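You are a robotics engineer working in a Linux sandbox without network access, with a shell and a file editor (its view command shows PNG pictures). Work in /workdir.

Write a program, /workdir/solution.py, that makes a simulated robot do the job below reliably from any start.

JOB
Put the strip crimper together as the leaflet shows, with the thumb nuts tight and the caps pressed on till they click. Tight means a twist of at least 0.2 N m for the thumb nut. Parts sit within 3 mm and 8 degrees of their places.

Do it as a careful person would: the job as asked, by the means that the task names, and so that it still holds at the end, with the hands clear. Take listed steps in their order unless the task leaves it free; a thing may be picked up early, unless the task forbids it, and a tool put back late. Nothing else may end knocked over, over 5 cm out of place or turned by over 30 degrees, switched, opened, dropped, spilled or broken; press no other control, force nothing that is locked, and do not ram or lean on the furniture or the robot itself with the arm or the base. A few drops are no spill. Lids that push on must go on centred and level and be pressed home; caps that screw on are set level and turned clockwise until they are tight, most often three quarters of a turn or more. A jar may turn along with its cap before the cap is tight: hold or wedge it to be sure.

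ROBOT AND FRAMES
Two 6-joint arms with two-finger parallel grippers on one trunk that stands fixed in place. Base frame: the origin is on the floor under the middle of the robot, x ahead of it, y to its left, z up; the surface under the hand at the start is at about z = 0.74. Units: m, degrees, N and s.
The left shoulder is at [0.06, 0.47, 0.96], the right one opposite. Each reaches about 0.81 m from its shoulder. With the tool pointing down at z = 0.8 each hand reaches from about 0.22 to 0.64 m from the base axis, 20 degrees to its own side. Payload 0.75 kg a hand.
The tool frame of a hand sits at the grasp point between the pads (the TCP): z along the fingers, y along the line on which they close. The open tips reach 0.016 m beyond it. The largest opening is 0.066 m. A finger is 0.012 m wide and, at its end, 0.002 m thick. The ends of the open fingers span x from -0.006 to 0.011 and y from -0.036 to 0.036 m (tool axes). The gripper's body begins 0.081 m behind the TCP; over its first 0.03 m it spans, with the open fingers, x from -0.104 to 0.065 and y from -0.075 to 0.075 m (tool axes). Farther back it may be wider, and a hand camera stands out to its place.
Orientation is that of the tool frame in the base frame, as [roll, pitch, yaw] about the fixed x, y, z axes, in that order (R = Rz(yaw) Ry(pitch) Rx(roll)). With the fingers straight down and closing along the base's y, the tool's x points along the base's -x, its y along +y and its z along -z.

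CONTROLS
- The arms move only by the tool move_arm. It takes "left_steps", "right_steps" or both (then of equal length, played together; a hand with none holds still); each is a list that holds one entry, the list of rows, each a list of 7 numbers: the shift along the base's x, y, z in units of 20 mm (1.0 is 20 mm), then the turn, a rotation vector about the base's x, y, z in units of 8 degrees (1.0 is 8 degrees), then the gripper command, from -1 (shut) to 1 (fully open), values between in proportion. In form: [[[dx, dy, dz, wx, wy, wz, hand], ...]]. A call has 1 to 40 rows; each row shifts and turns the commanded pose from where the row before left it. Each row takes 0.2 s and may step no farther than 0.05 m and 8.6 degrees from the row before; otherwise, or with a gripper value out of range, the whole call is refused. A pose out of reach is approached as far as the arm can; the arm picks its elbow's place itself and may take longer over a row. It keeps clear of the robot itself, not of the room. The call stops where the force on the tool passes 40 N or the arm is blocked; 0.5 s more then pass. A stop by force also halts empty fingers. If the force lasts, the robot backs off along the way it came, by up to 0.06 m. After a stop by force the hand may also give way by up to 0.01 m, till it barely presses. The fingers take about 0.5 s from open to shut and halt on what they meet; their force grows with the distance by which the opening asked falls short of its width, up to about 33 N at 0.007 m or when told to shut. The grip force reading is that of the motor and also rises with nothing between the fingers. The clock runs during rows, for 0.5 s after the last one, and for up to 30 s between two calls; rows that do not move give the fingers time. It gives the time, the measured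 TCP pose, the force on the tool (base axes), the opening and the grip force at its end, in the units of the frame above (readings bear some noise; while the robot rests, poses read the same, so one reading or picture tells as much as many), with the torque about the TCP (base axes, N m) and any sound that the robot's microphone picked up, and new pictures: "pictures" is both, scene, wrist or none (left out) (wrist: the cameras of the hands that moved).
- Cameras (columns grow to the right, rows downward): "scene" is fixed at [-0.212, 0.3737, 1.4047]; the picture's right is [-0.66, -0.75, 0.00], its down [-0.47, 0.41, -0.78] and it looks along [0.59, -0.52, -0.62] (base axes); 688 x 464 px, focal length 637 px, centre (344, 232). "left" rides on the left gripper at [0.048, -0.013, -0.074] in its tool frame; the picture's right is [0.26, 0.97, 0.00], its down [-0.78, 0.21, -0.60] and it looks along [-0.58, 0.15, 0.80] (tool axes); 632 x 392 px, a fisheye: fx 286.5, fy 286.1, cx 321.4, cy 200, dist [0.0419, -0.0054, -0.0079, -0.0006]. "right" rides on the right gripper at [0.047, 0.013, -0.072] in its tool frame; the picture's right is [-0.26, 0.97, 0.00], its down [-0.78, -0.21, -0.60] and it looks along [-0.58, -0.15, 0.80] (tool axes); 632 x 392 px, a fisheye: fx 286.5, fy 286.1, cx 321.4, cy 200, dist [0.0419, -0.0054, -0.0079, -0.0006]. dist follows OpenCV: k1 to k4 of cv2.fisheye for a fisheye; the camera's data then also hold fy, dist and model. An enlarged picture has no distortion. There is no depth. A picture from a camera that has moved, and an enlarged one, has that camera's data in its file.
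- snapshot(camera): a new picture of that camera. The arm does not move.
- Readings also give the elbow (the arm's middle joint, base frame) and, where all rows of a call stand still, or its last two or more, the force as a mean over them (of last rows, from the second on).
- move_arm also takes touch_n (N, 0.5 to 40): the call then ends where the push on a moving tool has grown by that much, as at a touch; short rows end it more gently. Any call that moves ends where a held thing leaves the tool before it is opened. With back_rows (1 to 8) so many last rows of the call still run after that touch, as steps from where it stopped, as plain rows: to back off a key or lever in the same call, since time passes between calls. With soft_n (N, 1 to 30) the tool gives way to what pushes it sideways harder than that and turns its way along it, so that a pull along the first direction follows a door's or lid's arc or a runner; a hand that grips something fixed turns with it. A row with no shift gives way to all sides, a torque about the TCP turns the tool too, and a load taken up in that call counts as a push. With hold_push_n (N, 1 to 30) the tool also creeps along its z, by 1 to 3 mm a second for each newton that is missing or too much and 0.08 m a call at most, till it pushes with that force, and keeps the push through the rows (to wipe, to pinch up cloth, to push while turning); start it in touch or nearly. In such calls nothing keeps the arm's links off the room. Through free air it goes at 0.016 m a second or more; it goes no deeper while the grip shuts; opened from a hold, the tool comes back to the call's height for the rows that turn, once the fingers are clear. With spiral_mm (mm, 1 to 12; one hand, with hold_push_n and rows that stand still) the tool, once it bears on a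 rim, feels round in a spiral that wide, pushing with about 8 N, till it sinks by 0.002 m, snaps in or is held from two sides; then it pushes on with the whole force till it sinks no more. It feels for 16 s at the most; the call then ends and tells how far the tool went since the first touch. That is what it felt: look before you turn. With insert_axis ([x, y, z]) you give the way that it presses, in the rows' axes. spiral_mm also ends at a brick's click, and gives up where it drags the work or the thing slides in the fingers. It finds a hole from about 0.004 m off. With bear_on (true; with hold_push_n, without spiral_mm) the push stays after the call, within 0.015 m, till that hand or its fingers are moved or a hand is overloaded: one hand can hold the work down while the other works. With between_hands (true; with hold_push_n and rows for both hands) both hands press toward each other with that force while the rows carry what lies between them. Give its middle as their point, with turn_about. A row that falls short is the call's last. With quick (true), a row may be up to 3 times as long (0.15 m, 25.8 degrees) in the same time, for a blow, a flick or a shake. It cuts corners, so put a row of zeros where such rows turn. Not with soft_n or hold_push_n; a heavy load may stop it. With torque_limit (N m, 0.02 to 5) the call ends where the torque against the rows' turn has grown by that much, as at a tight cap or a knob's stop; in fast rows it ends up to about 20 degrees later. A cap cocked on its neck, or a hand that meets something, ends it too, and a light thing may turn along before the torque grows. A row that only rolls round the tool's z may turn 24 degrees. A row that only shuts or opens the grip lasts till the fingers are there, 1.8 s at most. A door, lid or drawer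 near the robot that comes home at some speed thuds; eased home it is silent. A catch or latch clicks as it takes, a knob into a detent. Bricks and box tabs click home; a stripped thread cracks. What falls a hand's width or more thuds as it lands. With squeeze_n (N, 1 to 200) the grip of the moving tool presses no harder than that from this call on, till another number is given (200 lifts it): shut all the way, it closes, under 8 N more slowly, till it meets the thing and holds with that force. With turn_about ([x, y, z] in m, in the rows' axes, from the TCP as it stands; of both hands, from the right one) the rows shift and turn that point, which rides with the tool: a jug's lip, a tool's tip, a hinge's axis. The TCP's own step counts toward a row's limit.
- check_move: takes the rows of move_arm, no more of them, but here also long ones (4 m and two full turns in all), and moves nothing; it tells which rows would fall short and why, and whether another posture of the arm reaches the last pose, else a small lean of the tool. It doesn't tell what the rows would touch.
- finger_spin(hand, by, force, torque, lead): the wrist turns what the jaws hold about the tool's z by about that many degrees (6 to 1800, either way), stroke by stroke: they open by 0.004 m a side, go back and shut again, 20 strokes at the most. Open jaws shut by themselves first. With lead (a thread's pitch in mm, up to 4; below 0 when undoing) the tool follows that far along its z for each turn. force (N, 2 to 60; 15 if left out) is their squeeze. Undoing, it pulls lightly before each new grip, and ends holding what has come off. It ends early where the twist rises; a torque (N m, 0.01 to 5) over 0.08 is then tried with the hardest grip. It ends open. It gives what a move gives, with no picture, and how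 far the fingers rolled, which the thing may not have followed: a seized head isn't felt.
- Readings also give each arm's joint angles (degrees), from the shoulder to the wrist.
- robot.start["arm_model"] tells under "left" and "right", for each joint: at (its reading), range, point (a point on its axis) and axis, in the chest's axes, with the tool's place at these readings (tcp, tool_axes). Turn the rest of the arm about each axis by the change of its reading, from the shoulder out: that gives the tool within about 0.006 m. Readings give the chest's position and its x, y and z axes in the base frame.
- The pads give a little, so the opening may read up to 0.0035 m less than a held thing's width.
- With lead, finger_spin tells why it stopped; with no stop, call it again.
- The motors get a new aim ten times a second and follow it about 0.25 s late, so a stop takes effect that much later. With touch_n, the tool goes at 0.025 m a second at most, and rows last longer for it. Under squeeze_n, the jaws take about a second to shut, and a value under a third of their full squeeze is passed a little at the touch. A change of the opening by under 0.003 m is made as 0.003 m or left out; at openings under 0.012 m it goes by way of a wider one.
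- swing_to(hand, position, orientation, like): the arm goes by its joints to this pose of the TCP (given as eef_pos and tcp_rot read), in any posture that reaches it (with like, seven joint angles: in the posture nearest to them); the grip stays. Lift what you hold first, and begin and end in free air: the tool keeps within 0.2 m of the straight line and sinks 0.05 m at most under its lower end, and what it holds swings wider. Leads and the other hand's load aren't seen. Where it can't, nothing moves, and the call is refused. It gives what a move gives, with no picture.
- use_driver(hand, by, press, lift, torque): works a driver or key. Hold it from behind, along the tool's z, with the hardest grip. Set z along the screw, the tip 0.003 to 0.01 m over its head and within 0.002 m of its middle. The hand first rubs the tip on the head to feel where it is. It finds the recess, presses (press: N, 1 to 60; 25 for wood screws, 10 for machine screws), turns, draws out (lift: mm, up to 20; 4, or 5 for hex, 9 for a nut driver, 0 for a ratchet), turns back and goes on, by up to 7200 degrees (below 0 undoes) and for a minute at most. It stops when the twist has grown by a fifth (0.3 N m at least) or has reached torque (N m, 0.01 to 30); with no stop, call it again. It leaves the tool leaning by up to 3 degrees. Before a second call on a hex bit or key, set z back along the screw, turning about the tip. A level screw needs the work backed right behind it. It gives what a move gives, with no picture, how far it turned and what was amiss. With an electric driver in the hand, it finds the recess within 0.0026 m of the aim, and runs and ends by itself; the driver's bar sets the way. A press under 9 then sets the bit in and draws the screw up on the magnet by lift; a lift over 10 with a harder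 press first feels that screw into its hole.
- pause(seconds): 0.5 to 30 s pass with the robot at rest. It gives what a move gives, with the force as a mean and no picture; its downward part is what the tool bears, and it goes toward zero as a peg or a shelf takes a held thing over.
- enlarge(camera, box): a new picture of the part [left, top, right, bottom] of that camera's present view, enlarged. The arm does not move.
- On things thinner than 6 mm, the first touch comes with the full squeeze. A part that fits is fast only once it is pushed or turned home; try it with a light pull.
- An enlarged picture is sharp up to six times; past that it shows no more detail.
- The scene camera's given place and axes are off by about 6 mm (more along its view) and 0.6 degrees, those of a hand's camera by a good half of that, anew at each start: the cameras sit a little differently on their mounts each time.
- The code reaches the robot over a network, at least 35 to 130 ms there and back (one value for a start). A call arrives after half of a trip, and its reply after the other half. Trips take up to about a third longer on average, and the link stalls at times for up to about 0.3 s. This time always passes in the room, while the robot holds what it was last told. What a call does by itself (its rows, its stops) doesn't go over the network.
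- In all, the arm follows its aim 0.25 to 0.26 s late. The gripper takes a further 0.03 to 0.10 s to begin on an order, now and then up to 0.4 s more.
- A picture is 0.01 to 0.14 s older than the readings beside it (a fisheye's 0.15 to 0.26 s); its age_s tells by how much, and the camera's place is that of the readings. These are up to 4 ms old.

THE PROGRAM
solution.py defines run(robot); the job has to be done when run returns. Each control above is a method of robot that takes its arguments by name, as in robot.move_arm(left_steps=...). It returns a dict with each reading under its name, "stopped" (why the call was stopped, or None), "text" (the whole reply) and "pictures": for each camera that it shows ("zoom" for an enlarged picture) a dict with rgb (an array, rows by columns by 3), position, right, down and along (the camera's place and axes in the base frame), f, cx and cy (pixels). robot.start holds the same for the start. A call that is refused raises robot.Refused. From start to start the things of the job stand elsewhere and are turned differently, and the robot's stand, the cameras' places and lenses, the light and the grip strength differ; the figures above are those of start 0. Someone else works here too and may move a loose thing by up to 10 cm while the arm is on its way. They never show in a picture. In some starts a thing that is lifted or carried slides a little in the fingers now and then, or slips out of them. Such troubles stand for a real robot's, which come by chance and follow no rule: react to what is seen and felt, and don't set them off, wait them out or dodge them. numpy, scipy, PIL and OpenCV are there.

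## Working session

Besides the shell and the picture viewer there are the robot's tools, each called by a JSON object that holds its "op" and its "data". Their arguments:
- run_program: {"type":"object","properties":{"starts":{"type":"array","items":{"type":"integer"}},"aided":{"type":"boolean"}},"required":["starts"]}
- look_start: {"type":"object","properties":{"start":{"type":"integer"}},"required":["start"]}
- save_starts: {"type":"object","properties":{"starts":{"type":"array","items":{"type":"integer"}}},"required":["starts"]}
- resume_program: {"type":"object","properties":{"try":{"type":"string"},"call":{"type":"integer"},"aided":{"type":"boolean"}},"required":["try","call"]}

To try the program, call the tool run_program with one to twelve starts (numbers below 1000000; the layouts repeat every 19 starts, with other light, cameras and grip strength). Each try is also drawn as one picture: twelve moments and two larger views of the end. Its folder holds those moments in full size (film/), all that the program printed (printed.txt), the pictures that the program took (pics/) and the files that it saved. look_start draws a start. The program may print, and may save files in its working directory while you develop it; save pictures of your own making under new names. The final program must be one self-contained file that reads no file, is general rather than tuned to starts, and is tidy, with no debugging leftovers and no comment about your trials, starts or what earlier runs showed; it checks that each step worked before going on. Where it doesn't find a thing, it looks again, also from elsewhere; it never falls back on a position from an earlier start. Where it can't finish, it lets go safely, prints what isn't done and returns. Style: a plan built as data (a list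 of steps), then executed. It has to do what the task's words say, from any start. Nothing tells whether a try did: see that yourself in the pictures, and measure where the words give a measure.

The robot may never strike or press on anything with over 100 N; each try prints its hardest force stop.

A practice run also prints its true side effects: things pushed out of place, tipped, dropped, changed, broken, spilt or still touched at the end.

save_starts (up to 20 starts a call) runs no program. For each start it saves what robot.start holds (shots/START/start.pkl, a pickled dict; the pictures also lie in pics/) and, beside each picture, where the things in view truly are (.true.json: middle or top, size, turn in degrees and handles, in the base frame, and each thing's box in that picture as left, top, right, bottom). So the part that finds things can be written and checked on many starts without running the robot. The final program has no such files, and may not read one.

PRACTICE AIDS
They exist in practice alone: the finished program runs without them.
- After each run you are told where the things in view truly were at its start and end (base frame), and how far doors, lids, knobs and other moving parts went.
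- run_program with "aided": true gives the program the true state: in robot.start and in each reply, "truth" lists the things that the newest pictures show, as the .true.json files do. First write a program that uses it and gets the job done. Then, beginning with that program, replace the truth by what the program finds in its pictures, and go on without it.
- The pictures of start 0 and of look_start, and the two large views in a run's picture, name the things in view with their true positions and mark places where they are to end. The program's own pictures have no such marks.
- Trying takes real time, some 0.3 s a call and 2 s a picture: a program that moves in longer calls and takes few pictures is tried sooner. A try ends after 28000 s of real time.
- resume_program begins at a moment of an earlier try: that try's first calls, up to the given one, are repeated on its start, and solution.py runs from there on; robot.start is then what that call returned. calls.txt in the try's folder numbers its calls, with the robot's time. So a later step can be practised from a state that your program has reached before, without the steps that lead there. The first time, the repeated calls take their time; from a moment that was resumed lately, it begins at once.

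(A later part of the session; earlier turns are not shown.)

{"op": "run_program", "data": {"starts": [231,233,234,235,239,241,242,243,246,303,326,338]}}

```text
start 231: the program ran to its end; ended at 1538 s after 1212 calls; force stops 0; side effects: none; picture: runs/024_start231/film.png
truly, at the start (base frame, m): crimper base middle [0.435, -0.254, 0.784], turned -56.0 degrees; steel bush middle [0.555, -0.065, 0.761], turned -90.0 degrees; bronze collar middle [0.405, -0.065, 0.748], turned -90.0 degrees; spacer sleeve middle [0.31, 0.035, 0.757], turned 145.0 degrees; guide roller middle [0.308, 0.079, 0.755], turned -166.0 degrees; bronze collar middle [0.405, -0.445, 0.748], turned -90.0 degrees; spacer sleeve middle [0.405, -0.497, 0.761], turned -90.0 degrees; guide roller middle [0.366, -0.596, 0.759], turned -15.0 degrees; plain fluted roller middle [0.48, -0.055, 0.756], turned -90.0 degrees; driving roller middle [0.472, -0.455, 0.767], turned -90.0 degrees; bridge plate middle [0.56, -0.525, 0.756], turned -90.0 degrees; turning knob middle [0.472, -0.535, 0.754], turned -90.0 degrees; guide cap middle [0.321, 0.18, 0.746], turned 46.0 degrees; guide cap middle [0.381, -0.541, 0.75], turned -36.0 degrees; thumb nut middle [0.419, 0.106, 0.751], turned 176.0 degrees; thumb nut middle [0.419, 0.045, 0.751], turned -7.0 degrees
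truly, at the end (base frame, m): crimper base middle [0.433, -0.256, 0.784], turned -54.0 degrees; bronze collar middle [0.463, -0.26, 0.76], turned 175.0 degrees; spacer sleeve middle [0.496, -0.306, 0.773], turned 79.0 degrees; guide roller middle [0.416, -0.297, 0.771], turned 119.0 degrees; bronze collar middle [0.439, -0.225, 0.76], turned 25.0 degrees; spacer sleeve middle [0.405, -0.18, 0.773], turned -5.0 degrees; guide roller middle [0.388, -0.258, 0.771], turned -29.0 degrees; plain fluted roller middle [0.439, -0.225, 0.777], turned -45.0 degrees; driving roller middle [0.463, -0.261, 0.788], turned -134.0 degrees; bridge plate middle [0.451, -0.243, 0.793], turned -54.0 degrees; turning knob middle [0.463, -0.26, 0.81], turned -14.0 degrees; guide cap middle [0.416, -0.297, 0.793], turned -75.0 degrees; guide cap middle [0.388, -0.259, 0.793], turned -49.0 degrees; thumb nut middle [0.405, -0.179, 0.804], turned 175.0 degrees; thumb nut middle [0.438, -0.225, 0.804], turned -64.0 degrees; thumb nut middle [0.496, -0.306, 0.804], turned -34.0 degrees
The strip crimper is assembled.

start 233: the program ran to its end; ended at 1599 s after 1287 calls; force stops 0; side effects: none; picture: runs/024_start233/film.png
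truly, at the start (base frame, m): crimper base middle [0.324, -0.247, 0.784], turned -50.0 degrees; steel bush middle [0.455, -0.065, 0.761], turned -90.0 degrees; bronze collar middle [0.305, -0.065, 0.748], turned -90.0 degrees; spacer sleeve middle [0.348, 0.211, 0.757], turned -102.0 degrees; guide roller middle [0.41, 0.195, 0.755], turned 71.0 degrees; bronze collar middle [0.295, -0.441, 0.748], turned -89.0 degrees; spacer sleeve middle [0.296, -0.493, 0.761], turned -89.0 degrees; guide roller middle [0.318, -0.533, 0.759], turned 159.0 degrees; plain fluted roller middle [0.38, -0.055, 0.756], turned -90.0 degrees; driving roller middle [0.362, -0.449, 0.767], turned -89.0 degrees; bridge plate middle [0.451, -0.518, 0.756], turned -89.0 degrees; turning knob middle [0.391, -0.715, 0.75], turned -4.0 degrees; guide cap middle [0.388, 0.006, 0.75], turned -29.0 degrees; guide cap middle [0.408, -0.607, 0.75], turned -150.0 degrees; thumb nut middle [0.348, 0.033, 0.751], turned 112.0 degrees; thumb nut middle [0.373, 0.115, 0.751], turned -54.0 degrees
truly, at the end (base frame, m): crimper base middle [0.322, -0.25, 0.784], turned -49.0 degrees; steel bush middle [0.324, -0.218, 0.773], turned -91.0 degrees; bronze collar middle [0.352, -0.251, 0.76], turned 170.0 degrees; spacer sleeve middle [0.389, -0.295, 0.773], turned 168.0 degrees; guide roller middle [0.308, -0.292, 0.771], turned -18.0 degrees; spacer sleeve middle [0.287, -0.176, 0.773], turned 2.0 degrees; guide roller middle [0.278, -0.256, 0.771], turned -52.0 degrees; plain fluted roller middle [0.324, -0.219, 0.777], turned -39.0 degrees; driving roller middle [0.352, -0.252, 0.788], turned -130.0 degrees; bridge plate middle [0.339, -0.235, 0.793], turned -49.0 degrees; turning knob middle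 [0.352, -0.251, 0.81], turned 52.0 degrees; guide cap middle [0.308, -0.292, 0.793], turned -115.0 degrees; guide cap middle [0.277, -0.257, 0.793], turned 1.0 degrees; thumb nut middle [0.324, -0.219, 0.804], turned 127.0 degrees; thumb nut middle [0.287, -0.176, 0.804], turned -64.0 degrees; thumb nut middle [0.389, -0.294, 0.804], turned 83.0 degrees
The strip crimper is assembled.

start 234: the program ran to its end; ended at 1558 s after 1248 calls; force stops 0; side effects: none; picture: runs/024_start234/film.png
truly, at the start (base frame, m): crimper base middle [0.375, -0.107, 0.784], turned -77.0 degrees; steel bush middle [0.505, 0.085, 0.761], turned -90.0 degrees; bronze collar middle [0.355, 0.085, 0.748], turned -90.0 degrees; spacer sleeve middle [0.36, 0.215, 0.761], turned -60.0 degrees; guide roller middle [0.32, 0.176, 0.759], turned 12.0 degrees; bronze collar middle [0.355, -0.295, 0.748], turned -90.0 degrees; spacer sleeve middle [0.355, -0.347, 0.761], turned -90.0 degrees; guide roller middle [0.342, -0.436, 0.759], turned -105.0 degrees; plain fluted roller middle [0.43, 0.095, 0.756], turned -90.0 degrees; driving roller middle [0.422, -0.305, 0.767], turned -90.0 degrees; bridge plate middle [0.51, -0.375, 0.756], turned -90.0 degrees; turning knob middle [0.442, -0.477, 0.754], turned 9.0 degrees; guide cap middle [0.394, 0.241, 0.75], turned -11.0 degrees; guide cap middle [0.417, -0.419, 0.75], turned -177.0 degrees; thumb nut middle [0.448, 0.245, 0.751], turned 139.0 degrees; thumb nut middle [0.37, 0.347, 0.747], turned -78.0 degrees
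truly, at the end (base frame, m): crimper base middle [0.374, -0.108, 0.784], turned -77.0 degrees; bronze collar middle [0.4, -0.124, 0.76], turned -67.0 degrees; spacer sleeve middle [0.413, -0.178, 0.773], turned -178.0 degrees; guide roller middle [0.343, -0.139, 0.771], turned 75.0 degrees; bronze collar middle [0.389, -0.081, 0.76], turned -27.0 degrees; spacer sleeve middle [0.377, -0.026, 0.773], turned -37.0 degrees; guide roller middle [0.331, -0.094, 0.771], turned -2.0 degrees; plain fluted roller middle [0.389, -0.082, 0.777], turned -106.0 degrees; driving roller middle [0.4, -0.124, 0.788], turned -37.0 degrees; bridge plate middle [0.395, -0.102, 0.793], turned -77.0 degrees; turning knob middle [0.401, -0.124, 0.81], turned 143.0 degrees; guide cap middle [0.342, -0.139, 0.793], turned 11.0 degrees; guide cap middle [0.331, -0.094, 0.793], turned -65.0 degrees; thumb nut middle [0.39, -0.081, 0.804], turned 91.0 degrees; thumb nut middle [0.413, -0.178, 0.804], turned 146.0 degrees; thumb nut middle [0.377, -0.027, 0.804], turned -177.0 degrees
The strip crimper is assembled.

start 235: the program ran to its end; ended at 1421 s after 1144 calls; force stops 0; side effects: none; picture: runs/024_start235/film.png
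truly, at the start (base frame, m): crimper base middle [0.381, -0.215, 0.784], turned 157.0 degrees; steel bush middle [0.486, -0.04, 0.761], turned -95.0 degrees; bronze collar middle [0.337, -0.028, 0.748], turned -95.0 degrees; spacer sleeve middle [0.371, 0.049, 0.761], turned 68.0 degrees; guide roller middle [0.445, 0.139, 0.759], turned 75.0 degrees; bronze collar middle [0.347, -0.396, 0.748], turned -90.0 degrees; spacer sleeve middle [0.347, -0.448, 0.761], turned -90.0 degrees; guide roller middle [0.309, -0.483, 0.759], turned -18.0 degrees; plain fluted roller middle [0.412, -0.024, 0.756], turned -95.0 degrees; driving roller middle [0.414, -0.406, 0.767], turned -90.0 degrees; bridge plate middle [0.502, -0.476, 0.756], turned -90.0 degrees; turning knob middle [0.414, -0.486, 0.754], turned -90.0 degrees; guide cap middle [0.431, 0.049, 0.75], turned -122.0 degrees; guide cap middle [0.436, -0.641, 0.746], turned 3.0 degrees; thumb nut middle [0.359, 0.248, 0.747], turned 11.0 degrees; thumb nut middle [0.297, 0.259, 0.747], turned 85.0 degrees
truly, at the end (base frame, m): crimper base middle [0.379, -0.217, 0.784], turned 156.0 degrees; bronze collar middle [0.35, -0.229, 0.76], turned -168.0 degrees; spacer sleeve middle [0.299, -0.206, 0.773], turned 155.0 degrees; guide roller middle [0.373, -0.173, 0.771], turned 42.0 degrees; bronze collar middle [0.39, -0.246, 0.76], turned -114.0 degrees; guide roller middle [0.416, -0.192, 0.771], turned 19.0 degrees; plain fluted roller middle [0.39, -0.246, 0.777], turned -144.0 degrees; driving roller middle [0.35, -0.229, 0.788], turned -113.0 degrees; bridge plate middle [0.37, -0.237, 0.793], turned 156.0 degrees; turning knob middle [0.35, -0.229, 0.81], turned -113.0 degrees; guide cap middle [0.373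, -0.173, 0.793], turned -147.0 degrees; guide cap middle [0.416, -0.192, 0.793], turned 70.0 degrees; thumb nut middle [0.299, -0.206, 0.804], turned 52.0 degrees; thumb nut middle [0.441, -0.269, 0.804], turned -31.0 degrees; thumb nut middle [0.39, -0.246, 0.804], turned 80.0 degrees; axle cap middle [0.35, -0.229, 0.828], turned -91.0 degrees
The strip crimper is assembled.

start 239: the program ran to its end; ended at 1507 s after 1214 calls; force stops 0; side effects: none; picture: runs/024_start239/film.png
truly, at the start (base frame, m): crimper base middle [0.422, -0.1, 0.784], turned 64.0 degrees; steel bush middle [0.505, 0.085, 0.761], turned -90.0 degrees; bronze collar middle [0.355, 0.085, 0.748], turned -90.0 degrees; spacer sleeve middle [0.367, 0.352, 0.757], turned -35.0 degrees; guide roller middle [0.317, 0.191, 0.759], turned -114.0 degrees; bronze collar middle [0.318, -0.287, 0.748], turned -89.0 degrees; spacer sleeve middle [0.319, -0.339, 0.761], turned -89.0 degrees; guide roller middle [0.311, -0.455, 0.759], turned -75.0 degrees; plain fluted roller middle [0.43, 0.095, 0.756], turned -90.0 degrees; driving roller middle [0.385, -0.296, 0.767], turned -89.0 degrees; bridge plate middle [0.475, -0.363, 0.756], turned -89.0 degrees; turning knob middle [0.373, -0.422, 0.754], turned -107.0 degrees; guide cap middle [0.425, 0.155, 0.75], turned -120.0 degrees; guide cap middle [0.34, -0.539, 0.746], turned 112.0 degrees; thumb nut middle [0.28, 0.346, 0.747], turned -47.0 degrees; thumb nut middle [0.423, 0.248, 0.751], turned -147.0 degrees
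truly, at the end (base frame, m): crimper base middle [0.404, -0.118, 0.784], turned 70.0 degrees; bronze collar middle [0.391, -0.09, 0.76], turned -92.0 degrees; spacer sleeve middle [0.411, -0.037, 0.773], turned -57.0 degrees; guide roller middle [0.448, -0.109, 0.771], turned -166.0 degrees; bronze collar middle [0.375, -0.131, 0.76], turned -59.0 degrees; spacer sleeve middle [0.356, -0.184, 0.773], turned -70.0 degrees; guide roller middle [0.432, -0.153, 0.771], turned -77.0 degrees; plain fluted roller middle [0.376, -0.131, 0.777], turned -80.0 degrees; driving roller middle [0.391, -0.09, 0.788], turned -32.0 degrees; bridge plate middle [0.383, -0.111, 0.793], turned 70.0 degrees; turning knob middle [0.391, -0.09, 0.81], turned -30.0 degrees; guide cap middle [0.448, -0.109, 0.793], turned -161.0 degrees; guide cap middle [0.432, -0.153, 0.793], turned 161.0 degrees; thumb nut middle [0.411, -0.037, 0.804], turned -104.0 degrees; thumb nut middle [0.357, -0.184, 0.804], turned 135.0 degrees; thumb nut middle [0.376, -0.131, 0.804], turned 21.0 degrees
The strip crimper is assembled.

start 241: the program ran to its end; ended at 1530 s after 1244 calls; force stops 0; side effects: none; picture: runs/024_start241/film.png
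truly, at the start (base frame, m): crimper base middle [0.404, -0.116, 0.784], turned 24.0 degrees; steel bush middle [0.505, 0.085, 0.761], turned -90.0 degrees; bronze collar middle [0.355, 0.085, 0.748], turned -90.0 degrees; spacer sleeve middle [0.315, 0.142, 0.761], turned -2.0 degrees; guide roller middle [0.288, 0.202, 0.755], turned 92.0 degrees; bronze collar middle [0.333, -0.286, 0.748], turned -90.0 degrees; spacer sleeve middle [0.332, -0.338, 0.761], turned -90.0 degrees; guide roller middle [0.313, -0.387, 0.759], turned 27.0 degrees; plain fluted roller middle [0.43, 0.095, 0.756], turned -90.0 degrees; driving roller middle [0.4, -0.296, 0.767], turned -90.0 degrees; bridge plate middle [0.487, -0.367, 0.756], turned -90.0 degrees; turning knob middle [0.479, -0.54, 0.75], turned -12.0 degrees; guide cap middle [0.333, 0.204, 0.75], turned -62.0 degrees; guide cap middle [0.409, -0.449, 0.75], turned -28.0 degrees; thumb nut middle [0.448, 0.186, 0.751], turned 60.0 degrees; thumb nut middle [0.356, 0.245, 0.751], turned -109.0 degrees
truly, at the end (base frame, m): crimper base middle [0.398, -0.124, 0.784], turned 25.0 degrees; bronze collar middle [0.409, -0.095, 0.76], turned -135.0 degrees; spacer sleeve middle [0.46, -0.072, 0.773], turned -58.0 degrees; guide roller middle [0.435, -0.149, 0.771], turned -24.0 degrees; spacer sleeve middle [0.318, -0.136, 0.773], turned -47.0 degrees; guide roller middle [0.392, -0.168, 0.771], turned 41.0 degrees; plain fluted roller middle [0.369, -0.113, 0.777], turned -126.0 degrees; driving roller middle [0.409, -0.095, 0.788], turned -75.0 degrees; bridge plate middle [0.389, -0.104, 0.793], turned 25.0 degrees; turning knob middle [0.409, -0.095, 0.81], turned 165.0 degrees; guide cap middle [0.435, -0.149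, 0.793], turned -126.0 degrees; guide cap middle [0.392, -0.168, 0.793], turned -14.0 degrees; thumb nut middle [0.318, -0.136, 0.804], turned -6.0 degrees; thumb nut middle [0.369, -0.113, 0.804], turned 180.0 degrees; thumb nut middle [0.46, -0.072, 0.804], turned 62.0 degrees; axle cap middle [0.409, -0.095, 0.828], turned 176.0 degrees
The strip crimper is assembled.

start 242: the program ran to its end; ended at 1500 s after 1236 calls; force stops 0; side effects: none; picture: runs/024_start242/film.png
truly, at the start (base frame, m): crimper base middle [0.375, -0.159, 0.784], turned 21.0 degrees; steel bush middle [0.455, 0.035, 0.761], turned -90.0 degrees; bronze collar middle [0.305, 0.035, 0.748], turned -90.0 degrees; spacer sleeve middle [0.274, 0.173, 0.761], turned 116.0 degrees; guide roller middle [0.358, 0.172, 0.759], turned -57.0 degrees; bronze collar middle [0.292, -0.338, 0.748], turned -88.0 degrees; spacer sleeve middle [0.294, -0.39, 0.761], turned -88.0 degrees; guide roller middle [0.394, -0.446, 0.759], turned 65.0 degrees; plain fluted roller middle [0.38, 0.045, 0.756], turned -90.0 degrees; driving roller middle [0.359, -0.346, 0.767], turned -88.0 degrees; bridge plate middle [0.45, -0.412, 0.756], turned -88.0 degrees; turning knob middle [0.318, -0.63, 0.75], turned 69.0 degrees; guide cap middle [0.396, 0.099, 0.75], turned -119.0 degrees; guide cap middle [0.33, -0.508, 0.75], turned -43.0 degrees; thumb nut middle [0.354, 0.12, 0.751], turned 180.0 degrees; thumb nut middle [0.391, 0.277, 0.747], turned -92.0 degrees
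truly, at the end (base frame, m): crimper base middle [0.375, -0.162, 0.784], turned 21.0 degrees; steel bush middle [0.347, -0.149, 0.773], turned -97.0 degrees; bronze collar middle [0.388, -0.134, 0.76], turned -128.0 degrees; spacer sleeve middle [0.44, -0.114, 0.773], turned 87.0 degrees; guide roller middle [0.367, -0.206, 0.771], turned -115.0 degrees; spacer sleeve middle [0.295, -0.169, 0.773], turned -36.0 degrees; guide roller middle [0.41, -0.189, 0.771], turned 37.0 degrees; plain fluted roller middle [0.348, -0.149, 0.777], turned -89.0 degrees; driving roller middle [0.388, -0.134, 0.788], turned -60.0 degrees; bridge plate middle [0.367, -0.142, 0.793], turned 20.0 degrees; turning knob middle [0.387, -0.134, 0.81], turned 120.0 degrees; guide cap middle [0.41, -0.189, 0.793], turned 173.0 degrees; guide cap middle [0.366, -0.206, 0.793], turned -22.0 degrees; thumb nut middle [0.347, -0.149, 0.804], turned 123.0 degrees; thumb nut middle [0.44, -0.114, 0.804], turned -170.0 degrees; thumb nut middle [0.294, -0.169, 0.804], turned -176.0 degrees
The strip crimper is assembled.

start 243: the program ran to its end; ended at 1435 s after 1146 calls; force stops 0; side effects: none; picture: runs/024_start243/film.png
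truly, at the start (base frame, m): crimper base middle [0.369, -0.215, 0.784], turned -5.0 degrees; steel bush middle [0.522, -0.029, 0.761], turned -87.0 degrees; bronze collar middle [0.372, -0.036, 0.748], turned -87.0 degrees; spacer sleeve middle [0.397, 0.14, 0.761], turned -91.0 degrees; guide roller middle [0.381, 0.036, 0.759], turned 34.0 degrees; bronze collar middle [0.34, -0.379, 0.748], turned -88.0 degrees; spacer sleeve middle [0.341, -0.431, 0.761], turned -88.0 degrees; guide roller middle [0.306, -0.465, 0.759], turned 128.0 degrees; plain fluted roller middle [0.446, -0.022, 0.756], turned -87.0 degrees; driving roller middle [0.407, -0.387, 0.767], turned -88.0 degrees; bridge plate middle [0.497, -0.455, 0.756], turned -88.0 degrees; turning knob middle [0.409, -0.467, 0.754], turned -88.0 degrees; guide cap middle [0.345, 0.203, 0.746], turned 66.0 degrees; guide cap middle [0.391, -0.546, 0.75], turned -64.0 degrees; thumb nut middle [0.345, 0.124, 0.751], turned -164.0 degrees; thumb nut middle [0.435, 0.154, 0.751], turned -10.0 degrees
truly, at the end (base frame, m): crimper base middle [0.368, -0.218, 0.784], turned -5.0 degrees; bronze collar middle [0.392, -0.198, 0.76], turned -142.0 degrees; spacer sleeve middle [0.448, -0.203, 0.773], turned -132.0 degrees; guide roller middle [0.387, -0.258, 0.771], turned 19.0 degrees; spacer sleeve middle [0.292, -0.189, 0.773], turned -13.0 degrees; guide roller middle [0.341, -0.253, 0.771], turned 123.0 degrees; plain fluted roller middle [0.349, -0.193, 0.777], turned -116.0 degrees; driving roller middle [0.392, -0.198, 0.788], turned -86.0 degrees; bridge plate middle [0.37, -0.196, 0.793], turned -5.0 degrees; turning knob middle [0.391, -0.198, 0.81], turned -86.0 degrees; guide cap middle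 [0.388, -0.258, 0.793], turned -18.0 degrees; guide cap middle [0.341, -0.253, 0.793], turned -59.0 degrees; thumb nut middle [0.348, -0.194, 0.804], turned 141.0 degrees; thumb nut middle [0.448, -0.203, 0.804], turned -99.0 degrees; thumb nut middle [0.292, -0.188, 0.804], turned -134.0 degrees; axle cap middle [0.392, -0.198, 0.828], turned 180.0 degrees
The strip crimper is assembled.

start 246: the program ran to its end; ended at 5876 s after 3721 calls; force stops 0; side effects: none; picture: runs/024_start246/film.png
truly, at the start (base frame, m): crimper base middle [0.462, -0.208, 0.784], turned 158.0 degrees; steel bush middle [0.505, -0.015, 0.761], turned -90.0 degrees; bronze collar middle [0.355, -0.015, 0.748], turned -90.0 degrees; spacer sleeve middle [0.336, 0.248, 0.757], turned 78.0 degrees; guide roller middle [0.316, 0.14, 0.759], turned -145.0 degrees; bronze collar middle [0.355, -0.387, 0.748], turned -90.0 degrees; spacer sleeve middle [0.355, -0.439, 0.761], turned -90.0 degrees; guide roller middle [0.52, -0.624, 0.755], turned -13.0 degrees; plain fluted roller middle [0.43, -0.005, 0.756], turned -90.0 degrees; driving roller middle [0.422, -0.397, 0.767], turned -90.0 degrees; bridge plate middle [0.51, -0.468, 0.756], turned -90.0 degrees; turning knob middle [0.422, -0.477, 0.754], turned -90.0 degrees; guide cap middle [0.393, 0.126, 0.75], turned -157.0 degrees; guide cap middle [0.327, -0.484, 0.75], turned 12.0 degrees; thumb nut middle [0.455, 0.052, 0.751], turned -49.0 degrees; thumb nut middle [0.398, 0.064, 0.751], turned 88.0 degrees
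truly, at the end (base frame, m): crimper base middle [0.461, -0.21, 0.784], turned 157.0 degrees; bronze collar middle [0.433, -0.221, 0.76], turned -163.0 degrees; spacer sleeve middle [0.381, -0.199, 0.773], turned 46.0 degrees; guide roller middle [0.454, -0.165, 0.771], turned -177.0 degrees; bronze collar middle [0.472, -0.238, 0.76], turned -124.0 degrees; spacer sleeve middle [0.524, -0.26, 0.773], turned -104.0 degrees; plain fluted roller middle [0.472, -0.239, 0.777], turned -143.0 degrees; driving roller middle [0.433, -0.221, 0.788], turned -113.0 degrees; bridge plate middle [0.453, -0.23, 0.793], turned 157.0 degrees; turning knob middle [0.422, -0.477, 0.754], turned -90.0 degrees; guide cap middle [0.454, -0.165, 0.793], turned 179.0 degrees; thumb nut middle [0.524, -0.26, 0.804], turned -154.0 degrees; thumb nut middle [0.473, -0.238, 0.804], turned -17.0 degrees; thumb nut middle [0.51, 0.086, 0.751], turned 82.0 degrees; axle cap middle [0.369, -0.529, 0.751], turned -82.0 degrees; cream roller tray middle [0.43, -0.467, 0.746], turned -90.0 degrees
Stopped: no thumb nut stays in sight. Not done: thumb nut, knob, red cap.

start 303: the program ran to its end; ended at 1468 s after 1157 calls; force stops 0; side effects: none; picture: runs/024_start303/film.png
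truly, at the start (base frame, m): crimper base middle [0.462, -0.208, 0.784], turned 158.0 degrees; steel bush middle [0.505, -0.015, 0.761], turned -90.0 degrees; bronze collar middle [0.355, -0.015, 0.748], turned -90.0 degrees; spacer sleeve middle [0.336, 0.248, 0.757], turned 78.0 degrees; guide roller middle [0.316, 0.14, 0.759], turned -145.0 degrees; bronze collar middle [0.355, -0.387, 0.748], turned -90.0 degrees; spacer sleeve middle [0.355, -0.439, 0.761], turned -90.0 degrees; guide roller middle [0.52, -0.624, 0.755], turned -13.0 degrees; plain fluted roller middle [0.43, -0.005, 0.756], turned -90.0 degrees; driving roller middle [0.422, -0.397, 0.767], turned -90.0 degrees; bridge plate middle [0.51, -0.468, 0.756], turned -90.0 degrees; turning knob middle [0.422, -0.477, 0.754], turned -90.0 degrees; guide cap middle [0.393, 0.126, 0.75], turned -157.0 degrees; guide cap middle [0.327, -0.484, 0.75], turned 12.0 degrees; thumb nut middle [0.455, 0.052, 0.751], turned -49.0 degrees; thumb nut middle [0.398, 0.064, 0.751], turned 88.0 degrees
truly, at the end (base frame, m): crimper base middle [0.46, -0.211, 0.784], turned 159.0 degrees; bronze collar middle [0.432, -0.223, 0.76], turned -162.0 degrees; spacer sleeve middle [0.38, -0.202, 0.773], turned 5.0 degrees; guide roller middle [0.452, -0.166, 0.771], turned -166.0 degrees; bronze collar middle [0.472, -0.239, 0.76], turned -122.0 degrees; spacer sleeve middle [0.525, -0.259, 0.773], turned -93.0 degrees; guide roller middle [0.496, -0.183, 0.771], turned 35.0 degrees; plain fluted roller middle [0.473, -0.238, 0.777], turned -141.0 degrees; driving roller middle [0.431, -0.223, 0.788], turned -112.0 degrees; bridge plate middle [0.452, -0.231, 0.793], turned 159.0 degrees; turning knob middle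 [0.432, -0.223, 0.81], turned -112.0 degrees; guide cap middle [0.452, -0.167, 0.793], turned -171.0 degrees; thumb nut middle [0.525, -0.259, 0.804], turned -151.0 degrees; thumb nut middle [0.472, -0.239, 0.804], turned -7.0 degrees; thumb nut middle [0.379, -0.203, 0.804], turned -18.0 degrees; axle cap middle [0.432, -0.223, 0.828], turned -74.0 degrees
The strip crimper is assembled.

start 326: the program ran to its end; ended at 1654 s after 1051 calls; force stops 0; side effects: none; picture: runs/024_start326/film.png
truly, at the start (base frame, m): crimper base middle [0.435, -0.255, 0.784], turned -56.0 degrees; steel bush middle [0.555, -0.065, 0.761], turned -90.0 degrees; bronze collar middle [0.405, -0.065, 0.748], turned -90.0 degrees; spacer sleeve middle [0.31, 0.035, 0.757], turned 145.0 degrees; guide roller middle [0.308, 0.079, 0.755], turned -166.0 degrees; bronze collar middle [0.405, -0.445, 0.748], turned -90.0 degrees; spacer sleeve middle [0.405, -0.497, 0.761], turned -90.0 degrees; guide roller middle [0.366, -0.596, 0.759], turned -15.0 degrees; plain fluted roller middle [0.48, -0.055, 0.756], turned -90.0 degrees; driving roller middle [0.472, -0.455, 0.767], turned -90.0 degrees; bridge plate middle [0.56, -0.525, 0.756], turned -90.0 degrees; turning knob middle [0.472, -0.535, 0.754], turned -90.0 degrees; guide cap middle [0.321, 0.18, 0.746], turned 46.0 degrees; guide cap middle [0.381, -0.541, 0.75], turned -36.0 degrees; thumb nut middle [0.419, 0.106, 0.751], turned 176.0 degrees; thumb nut middle [0.419, 0.045, 0.751], turned -7.0 degrees
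truly, at the end (base frame, m): crimper base middle [0.435, -0.255, 0.784], turned -56.0 degrees; bronze collar middle [0.466, -0.26, 0.76], turned -167.0 degrees; spacer sleeve middle [0.497, -0.306, 0.773], turned 68.0 degrees; guide roller middle [0.417, -0.295, 0.771], turned 119.0 degrees; spacer sleeve middle [0.41, -0.178, 0.773], turned -6.0 degrees; guide roller middle [0.39, -0.257, 0.771], turned 71.0 degrees; plain fluted roller middle [0.441, -0.223, 0.777], turned -46.0 degrees; driving roller middle [0.466, -0.26, 0.788], turned -137.0 degrees; bridge plate middle [0.463, -0.311, 0.775], turned -51.0 degrees; turning knob middle [0.472, -0.535, 0.754], turned -90.0 degrees; guide cap middle [0.417, -0.295, 0.793], turned -80.0 degrees; guide cap middle [0.391, -0.257, 0.793], turned -61.0 degrees; thumb nut middle [0.419, 0.106, 0.751], turned 176.0 degrees; thumb nut middle [0.419, 0.045, 0.751], turned -7.0 degrees; thumb nut middle [0.561, 0.165, 0.747], turned 69.0 degrees; axle cap middle [0.459, -0.628, 0.751], turned -105.0 degrees
Stopped: no bridge plate is to be seen. Not done: bridge plate, thumb nut, thumb nut, thumb nut, knob, red cap.

start 338: the program ran to its end; ended at 1578 s after 1206 calls; force stops 0; side effects: none; picture: runs/024_start338/film.png
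truly, at the start (base frame, m): crimper base middle [0.369, -0.215, 0.784], turned -5.0 degrees; steel bush middle [0.522, -0.029, 0.761], turned -87.0 degrees; bronze collar middle [0.372, -0.036, 0.748], turned -87.0 degrees; spacer sleeve middle [0.397, 0.14, 0.761], turned -91.0 degrees; guide roller middle [0.381, 0.036, 0.759], turned 34.0 degrees; bronze collar middle [0.34, -0.379, 0.748], turned -88.0 degrees; spacer sleeve middle [0.341, -0.431, 0.761], turned -88.0 degrees; guide roller middle [0.306, -0.465, 0.759], turned 128.0 degrees; plain fluted roller middle [0.446, -0.022, 0.756], turned -87.0 degrees; driving roller middle [0.407, -0.387, 0.767], turned -88.0 degrees; bridge plate middle [0.497, -0.455, 0.756], turned -88.0 degrees; turning knob middle [0.409, -0.467, 0.754], turned -88.0 degrees; guide cap middle [0.345, 0.203, 0.746], turned 66.0 degrees; guide cap middle [0.391, -0.546, 0.75], turned -64.0 degrees; thumb nut middle [0.345, 0.124, 0.751], turned -164.0 degrees; thumb nut middle [0.435, 0.154, 0.751], turned -10.0 degrees
truly, at the end (base frame, m): crimper base middle [0.368, -0.216, 0.784], turned -4.0 degrees; bronze collar middle [0.391, -0.196, 0.76], turned -120.0 degrees; spacer sleeve middle [0.447, -0.2, 0.773], turned -142.0 degrees; guide roller middle [0.389, -0.255, 0.771], turned -58.0 degrees; spacer sleeve middle [0.292, -0.189, 0.773], turned -15.0 degrees; guide roller middle [0.342, -0.253, 0.771], turned 125.0 degrees; plain fluted roller middle [0.348, -0.192, 0.777], turned -114.0 degrees; driving roller middle [0.391, -0.196, 0.788], turned -84.0 degrees; bridge plate middle [0.37, -0.194, 0.793], turned -4.0 degrees; turning knob middle [0.409, -0.467, 0.754], turned -88.0 degrees; guide cap middle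 [0.389, -0.256, 0.793], turned -27.0 degrees; guide cap middle [0.342, -0.253, 0.793], turned -58.0 degrees; thumb nut middle [0.348, -0.193, 0.804], turned 139.0 degrees; thumb nut middle [0.291, -0.189, 0.804], turned -148.0 degrees; thumb nut middle [0.523, 0.015, 0.751], turned -87.0 degrees; axle cap middle [0.454, -0.63, 0.747], turned 54.0 degrees
Stopped: no thumb nut stays in sight. Not done: thumb nut, knob, red cap.
```

```bash
cd /workdir && for r in runs/024_*; do echo "== $r"; grep -E "TROUBLE|gone|held\?|Traceback" $r/log.txt | cut -c1-160 | head -14; done
```

```text
== runs/024_start231
950 1201s  TROUBLE the thumb nut is not in its place
== runs/024_start233
924 1172s  TROUBLE the thumb nut is not in its place
== runs/024_start234
== runs/024_start235
== runs/024_start239
== runs/024_start241
262 344s  TROUBLE the bronze collar is not where it was
273 354s  gone bronze collar [0.337 0.003 0.743]
275 356s  gone bronze collar [0.337 0.003 0.743]
== runs/024_start242
408 510s  gone guide roller [0.558 0.085 0.758]
411 512s  gone guide roller [0.558 0.085 0.758]
536 662s  TROUBLE the right arm was stopped: stopped in row 5 (right hand): the held thing left the tool; the commanded pose is now the measured one
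== runs/024_start243
== runs/024_start246
704 876s  gone thumb nut [0.507 0.084 0.748]
706 878s  gone thumb nut [0.507 0.084 0.748]
808 999s  TROUBLE something is in the way of the fingers at the thumb nut
975 1233s  gone thumb nut [0.506 0.086 0.748]
977 1235s  gone thumb nut [0.506 0.086 0.748]
1033 1332s  gone thumb nut [0.506 0.086 0.748]
1035 1334s  gone thumb nut [0.506 0.086 0.748]
1091 1432s  gone thumb nut [0.506 0.086 0.749]
1093 1434s  gone thumb nut [0.506 0.086 0.749]
1149 1530s  gone thumb nut [0.506 0.086 0.748]
1151 1532s  gone thumb nut [0.506 0.086 0.748]
1207 1629s  gone thumb nut [0.506 0.086 0.748]
1209 1631s  gone thumb nut [0.506 0.086 0.748]
1265 1727s  gone thumb nut [0.506 0.086 0.748]
== runs/024_start303
488 610s  TROUBLE the green cap is not where it was
500 622s  gone green cap [0.335 0.003 0.746]
502 624s  gone green cap [0.335 0.003 0.746]
== runs/024_start326
346 455s  TROUBLE the guide roller is not where it was
357 468s  gone guide roller [ 0.372 -0.592  0.76 ]
359 470s  gone guide roller [ 0.372 -0.592  0.76 ]
522 688s  TROUBLE the right arm was stopped: stopped in row 8 (right hand): the held thing left the tool; the commanded pose is now the measured one
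532 697s  gone bridge plate [ 0.467 -0.255  0.745]
534 700s  gone bridge plate [ 0.467 -0.255  0.745]
605 830s  TROUBLE no bridge plate is to be seen
679 965s  TROUBLE no bridge plate is to be seen
753 1101s  TROUBLE no bridge plate is to be seen
827 1238s  TROUBLE no bridge plate is to be seen
901 1376s  TROUBLE no bridge plate is to be seen
975 1512s  TROUBLE no bridge plate is to be seen
1049 1649s  TROUBLE no bridge plate is to be seen
== runs/024_start338
711 926s  gone thumb nut [0.525 0.024 0.747]
713 927s  gone thumb nut [0.525 0.024 0.747]
906 1189s  gone thumb nut [0.526 0.024 0.749]
908 1191s  gone thumb nut [0.526 0.024 0.749]
912 1197s  gone thumb nut [0.526 0.025 0.749]
914 1199s  gone thumb nut [0.526 0.025 0.749]
918 1205s  gone thumb nut [0.526 0.025 0.749]
920 1207s  gone thumb nut [0.526 0.025 0.749]
924 1213s  gone thumb nut [0.526 0.025 0.749]
926 1215s  gone thumb nut [0.526 0.025 0.749]
930 1221s  gone thumb nut [0.526 0.025 0.749]
932 1222s  gone thumb nut [0.526 0.025 0.749]
936 1228s  gone thumb nut [0.526 0.025 0.749]
938 1230s  gone thumb nut [0.526 0.025 0.749]
```

```bash
cd /workdir && sed -n 288,482p src/7_job.py
```

```text
    # ---- taking a part

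    def choose_grasp(self, part, lean=0.):
        """The best way to hold a part; next to a rim that may be a little higher or to one side."""
        arm, kind, obstacles = self.busy, part.kind, self.obstacles(but=part)
        usual = grasps(part, lean)

        def cost(hand):
            odd = norm(apply(inv(hand), part.middle) - apply(inv(usual[0]), part.middle))
            return self.crowding(hand, HOLDS[kind].width, obstacles) + odd / .0015

        hands = usual
        if kind is not BRIDGE and any(abs(beyond_rim(tray, part.middle)) < kind.radius + .012 for tray in self.trays):
            sides = (0,) if kind is NUT else (-.0025, 0, .0025)
            hands = [shift(EZ * up) @ hand @ shift(EX * x) for hand in usual for up in (0, .0035) for x in sides]
        if kind is BRIDGE:
            seat = self.base @ shift([0, SHAFT.y, .06]) @ inv(part.T)
            hands = [hand for hand in hands if arm.solve(seat @ hand) is not None] or hands
        hand = self.easiest(arm, hands, cost)
        if hand is None:
            raise Trouble(f'no way to take the {kind.name}')
        log('grasp', kind.name, arm.side, 'yaw', round(wrap(heading(hand) + np.pi) / DEG), 'lean', round(lean / DEG), 'cost', round(cost(hand), 1))  #D
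        return hand

    def take(self, part, hand):
        """Brings a hand down round a part, with a last look at it from close above, and grips it."""
        arm, kind, hold = self.busy, part.kind, HOLDS[part.kind]
        top = kind.height - hold.height
        arm.grip = min(hold.width + ROOM, WIDEST)
        self.go_over(arm, shift(EZ * (top + .016)) @ hand)
        arm.glide(shift(EZ * (top + .016)) @ hand, .02)
        fit = fit_part(arm.look(part.middle, extent(kind)), kind, part.T,
                       [.4 * DEG, .4 * DEG, 3 * DEG, .002, .002, .002], .003, scatter(part.T, (EX, EY), .003))
        log('close', round(fit.match, 2), ((fit.T - part.T)[:3, 3] / MM).round(1))  #D
        if fit.match < .55:
            raise Trouble(f'the {kind.name} is not where it was')
        before, after = (upright(T[:3, 3], heading(T) * bool(kind.period)) for T in (part.T, fit.T))
        part.T, hand = fit.T, after @ inv(before) @ hand
        self.shut_on(part, hand)

    def shut_on(self, part, hand):
        """Puts the open fingers right round a part and shuts them."""
        arm, stuck = self.busy, 0
        if arm.hand()[2, 3] > hand[2, 3] + .005:
            arm.place(shift(EZ * (part.kind.height - HOLDS[part.kind].height + .003)) @ hand, (0, 0, 0), 1.2 * MM)
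            arm.glide(hand, .006, free=False)
        error = -EZ
        for attempt in range(9):
            before, error = error, apply(inv(hand), arm.hand()[:3, 3])
            log('down', (error / MM).round(1), level=2)  #D
            if (abs(error) < np.array([1.1, 1.3, .8]) * MM * (1 + .2 * attempt)).all():
                break
            stuck += error[2] < min(-2.5 * MM, before[2] + .6 * MM)
            if stuck == 3 or attempt == 8:
                raise Trouble(f'something is in the way of the fingers at the {part.kind.name}')
            arm.nudge(hand, (0, 0, 0), free=error[2] > -2.5 * MM)
        arm.rest(4, grip=0)
        log('shut', (error / MM).round(1), 'opening', arm.opening, arm.reply[arm.side + '_grasp_force'])  #D
        self.held = Part(part.kind, inv(arm.hand()) @ part.T)
        self.held.T[1, 3] = 0
        if not self.holds():
            self.let_go()
            raise Trouble(f'the fingers missed the {part.kind.name}')

    def pick(self, part, lean=0.):
        hand = self.choose_grasp(part, lean)
        with self.trying(hand):
            self.take(part, hand)
        self.loose.remove(part)
        self.busy.glide(shift(EZ * .02) @ self.busy.hand(), .008)

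    def holds(self):
        return self.held is not None and abs(self.busy.opening + 1.2 * MM - HOLDS[self.held.kind].width) < 1.3 * MM

    def measure_held(self):
        """Finds how the part lies in the fingers; it may have slid or turned there."""
        arm, kind = self.busy, self.held.kind
        if not self.holds():
            raise Trouble(f'the {kind.name} has slipped out of the fingers')
        hand, spread = arm.hand(), [3 * DEG] * 3 + [.002] * 3
        T = hand @ self.held.T
        middle = apply(T, EZ * kind.height / 2)
        fit = fit_part(arm.look(middle, extent(kind)), kind, T, spread, .002, scatter(T, hand[:3, [0, 2]].T, .0025))
        if fit.match < .7:
            log('held?', round(fit.match, 2))  #D
            starts = [hand @ shift([x, 0, z]) @ turn(EY * tilt * DEG) @ self.held.T
                      for x in (-.003, 0, .003) for z in np.arange(-.003, .016, .003) for tilt in (-16, -8, 0, 8, 16)]
            again = fit_part(arm.look(middle, extent(kind) + .012), kind, T, spread, .0025, starts)
            fit = again if again.match > fit.match + .05 else fit
        log('held', round(fit.match, 2), fit.count, 'moved', (untwist(inv(T) @ fit.T) / ([DEG] * 3 + [MM] * 3)).round(1), 'at', ((inv(arm.hand()) @ fit.T)[:3, 3] / MM).round(2), 'axis', ((inv(arm.hand()) @ fit.T)[:2, 2] / DEG).round(1))  #D
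        if fit.match < .5:
            raise Trouble(f'the {kind.name} does not lie in the fingers as it should')
        self.held.T = inv(hand) @ fit.T

    def let_go(self, room=ROOM):
        self.busy.rest()
        self.busy.rest(3, grip=HOLDS[self.held.kind].width + room)
        self.held = None

    # ---- bringing a part within the right hand's reach

    def free_spot(self, part):
        """A free place among the trays that the busy hand gets at, if may be within the right hand's easy reach."""
        middles = np.array([T[:2, 3] for T in [self.base] + self.trays])
        low, high = np.maximum(middles.min(0) - [.17, .13], [.275, -1]), middles.max(0) + .1
        grid = plane(np.arange(low[0], high[0], .005), np.arange(low[1], high[1], .005), TABLE).reshape(-1, 3)
        room = [norm(grid[:, :2] - [x, y]) - r - .5 * (top - TABLE) for x, y, r, _, top in self.obstacles(but=part)]
        room += [norm((grid - hand[:3, 3])[:, :2]) - .01 for hand in self.blocked]
        for tray in self.trays:
            room.append(abs(beyond_rim(tray, grid)) + .008)
            grid[beyond_rim(tray, grid) < 0, 2] += TRAY_FLOOR
        room, reach = np.min(room, 0) - part.kind.radius, self.busy.reach(grid)
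        cost = np.clip((.03 - room) / .008, 0, None) ** 2 + 2 * norm(grid - part.middle) + 1e3 * (reach > .66)
        cost += np.clip((reach - max(REACH - .015, self.busy.reach(part.middle))) / .04, 0, None) ** 2
        cost += (self.right.reach(grid) > REACH - .015) * (150 * self.right.reach(grid) - 75)
        log('spot', grid[cost.argmin()].round(3), round(cost.min(), 1))  #D
        return grid[cost.argmin()]

    def set_down(self, point):
        arm, kind, obstacles = self.busy, self.held.kind, self.obstacles()
        hands = [upright(point, yaw) @ inv(self.held.T) for yaw in np.arange(0, 360, 10) * DEG]
        hand = self.easiest(arm, hands, lambda hand: self.crowding(hand, HOLDS[kind].width, obstacles))
        with self.trying(shift(point)):
            if hand is None:
                raise Trouble(f'no way to set the {kind.name} down')
            self.go_over(arm, hand)
            self.measure_held()
            hand = upright(point, heading(arm.hand() @ self.held.T)) @ inv(self.held.T)
            arm.glide(shift(EZ * .012) @ hand, .02)
            arm.glide(shift(-EZ * 2 * MM) @ hand, .003, free=False)
            T = arm.hand() @ self.held.T
            log('set down', ((T[:3, 3] - point) / MM).round(1), arm.force)  #D
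            if T[2, 3] > point[2] + .005:
                raise Trouble(f'something is in the way of the {kind.name}')
        self.loose.append(Part(kind, upright(T[:3, 3], heading(T))))
        self.let_go()

    def fetch(self, kind):
        """Gets a part of a kind into the right hand."""
        for _ in range(5):
            part, arm = self.find(kind), self.busy
            if arm is self.right and arm.reach(part.middle) < REACH:
                return self.pick(part)
            point = self.free_spot(part)
            self.pick(part, lean_for(max(arm.reach(part.middle), arm.reach(point))))
            self.set_down(point)
        raise Trouble(f'the {kind.name} stays out of reach')

    # ---- setting a part on the base

    def fit_base(self, look, base, spread, reach):
        """Fits the base near a pose, past the fingers and whatever else hides it."""
        camera, fingers = self.right.camera(), self.right.covers(look.opening)
        parts = [(part.kind, base @ part.T) for part in self.fitted]
        parts += [(self.held.kind, self.right.hand() @ self.held.T)] if self.held else []
        bodies = [(x, y, r + MM, z0 - MM, z1 + .5 * MM) for kind, T in parts for x, y, r, z0, z1 in posts_of(kind, T)]

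        def covered(X):
            return fingers(X) | behind_cylinders(apply(camera, X), camera[:3, 3], bodies)
        fit = fit_edges(look.picture, inv(camera) @ base, base_model, covered, spread, reach)
        log('base', round(fit.match, 2), fit.count, (untwist(inv(self.base) @ camera @ fit.T) / ([DEG] * 3 + [MM] * 3)).round(2), level=1 + (reach > .005 and fit.match < .65))  #D
        return fit._replace(T=camera @ fit.T)

    def measure_base(self):
        look = self.right.look(apply(self.right.camera(), [0, 0, .1]), 1)
        fit = self.fit_base(look, self.base, [.15 * DEG, .15 * DEG, DEG, .003, .003, .001], .004)
        if fit.match < .6:
            raise Trouble('the base is not where it was')
        self.base = fit.T

    def find_base(self):
        """Finds the base from high up, also if it has been moved."""
        arm, middle = self.right, self.base[:3, 3]
        for yaw in 0, 50, -50:
            self.go_over(arm, arm.view(middle, .36, arm.bearing(middle) + yaw * DEG))
            look, starts = arm.look(), [self.base]
            share, slab = blue_slab(look, TABLE)
            if share > .15:
                middle = np.r_[slab[:2, 3], self.base[2, 3]]
                slab = upright(middle, heading(self.base) + wrap(heading(slab) - heading(self.base), np.pi))
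                starts += [slab] + scatter(slab, slab[:3, :2].T, .012)
            spread = [.15 * DEG, .15 * DEG, 6 * DEG, .02, .02, .002]
            fit = max((self.fit_base(look, start, spread, .008) for start in starts), key=lambda fit: fit.match)
            if fit.match > .65:
                self.base = fit.T
                return
        raise Trouble('the base is not to be seen')

    def draw_near(self):
        """Draws the base toward the robot by its shaft, if the right hand cannot get at all its posts from above."""
        arm = self.right
        height = max([.03] + [part.T[2, 3] + part.kind.height + .004 for part in self.fitted
                              if part.kind in (DRIVING, KNOB)])
        for _ in range(3):
            far = max(apply(self.base, [[post.x, post.y, 0] for post in POSTS]), key=arm.reach)
```

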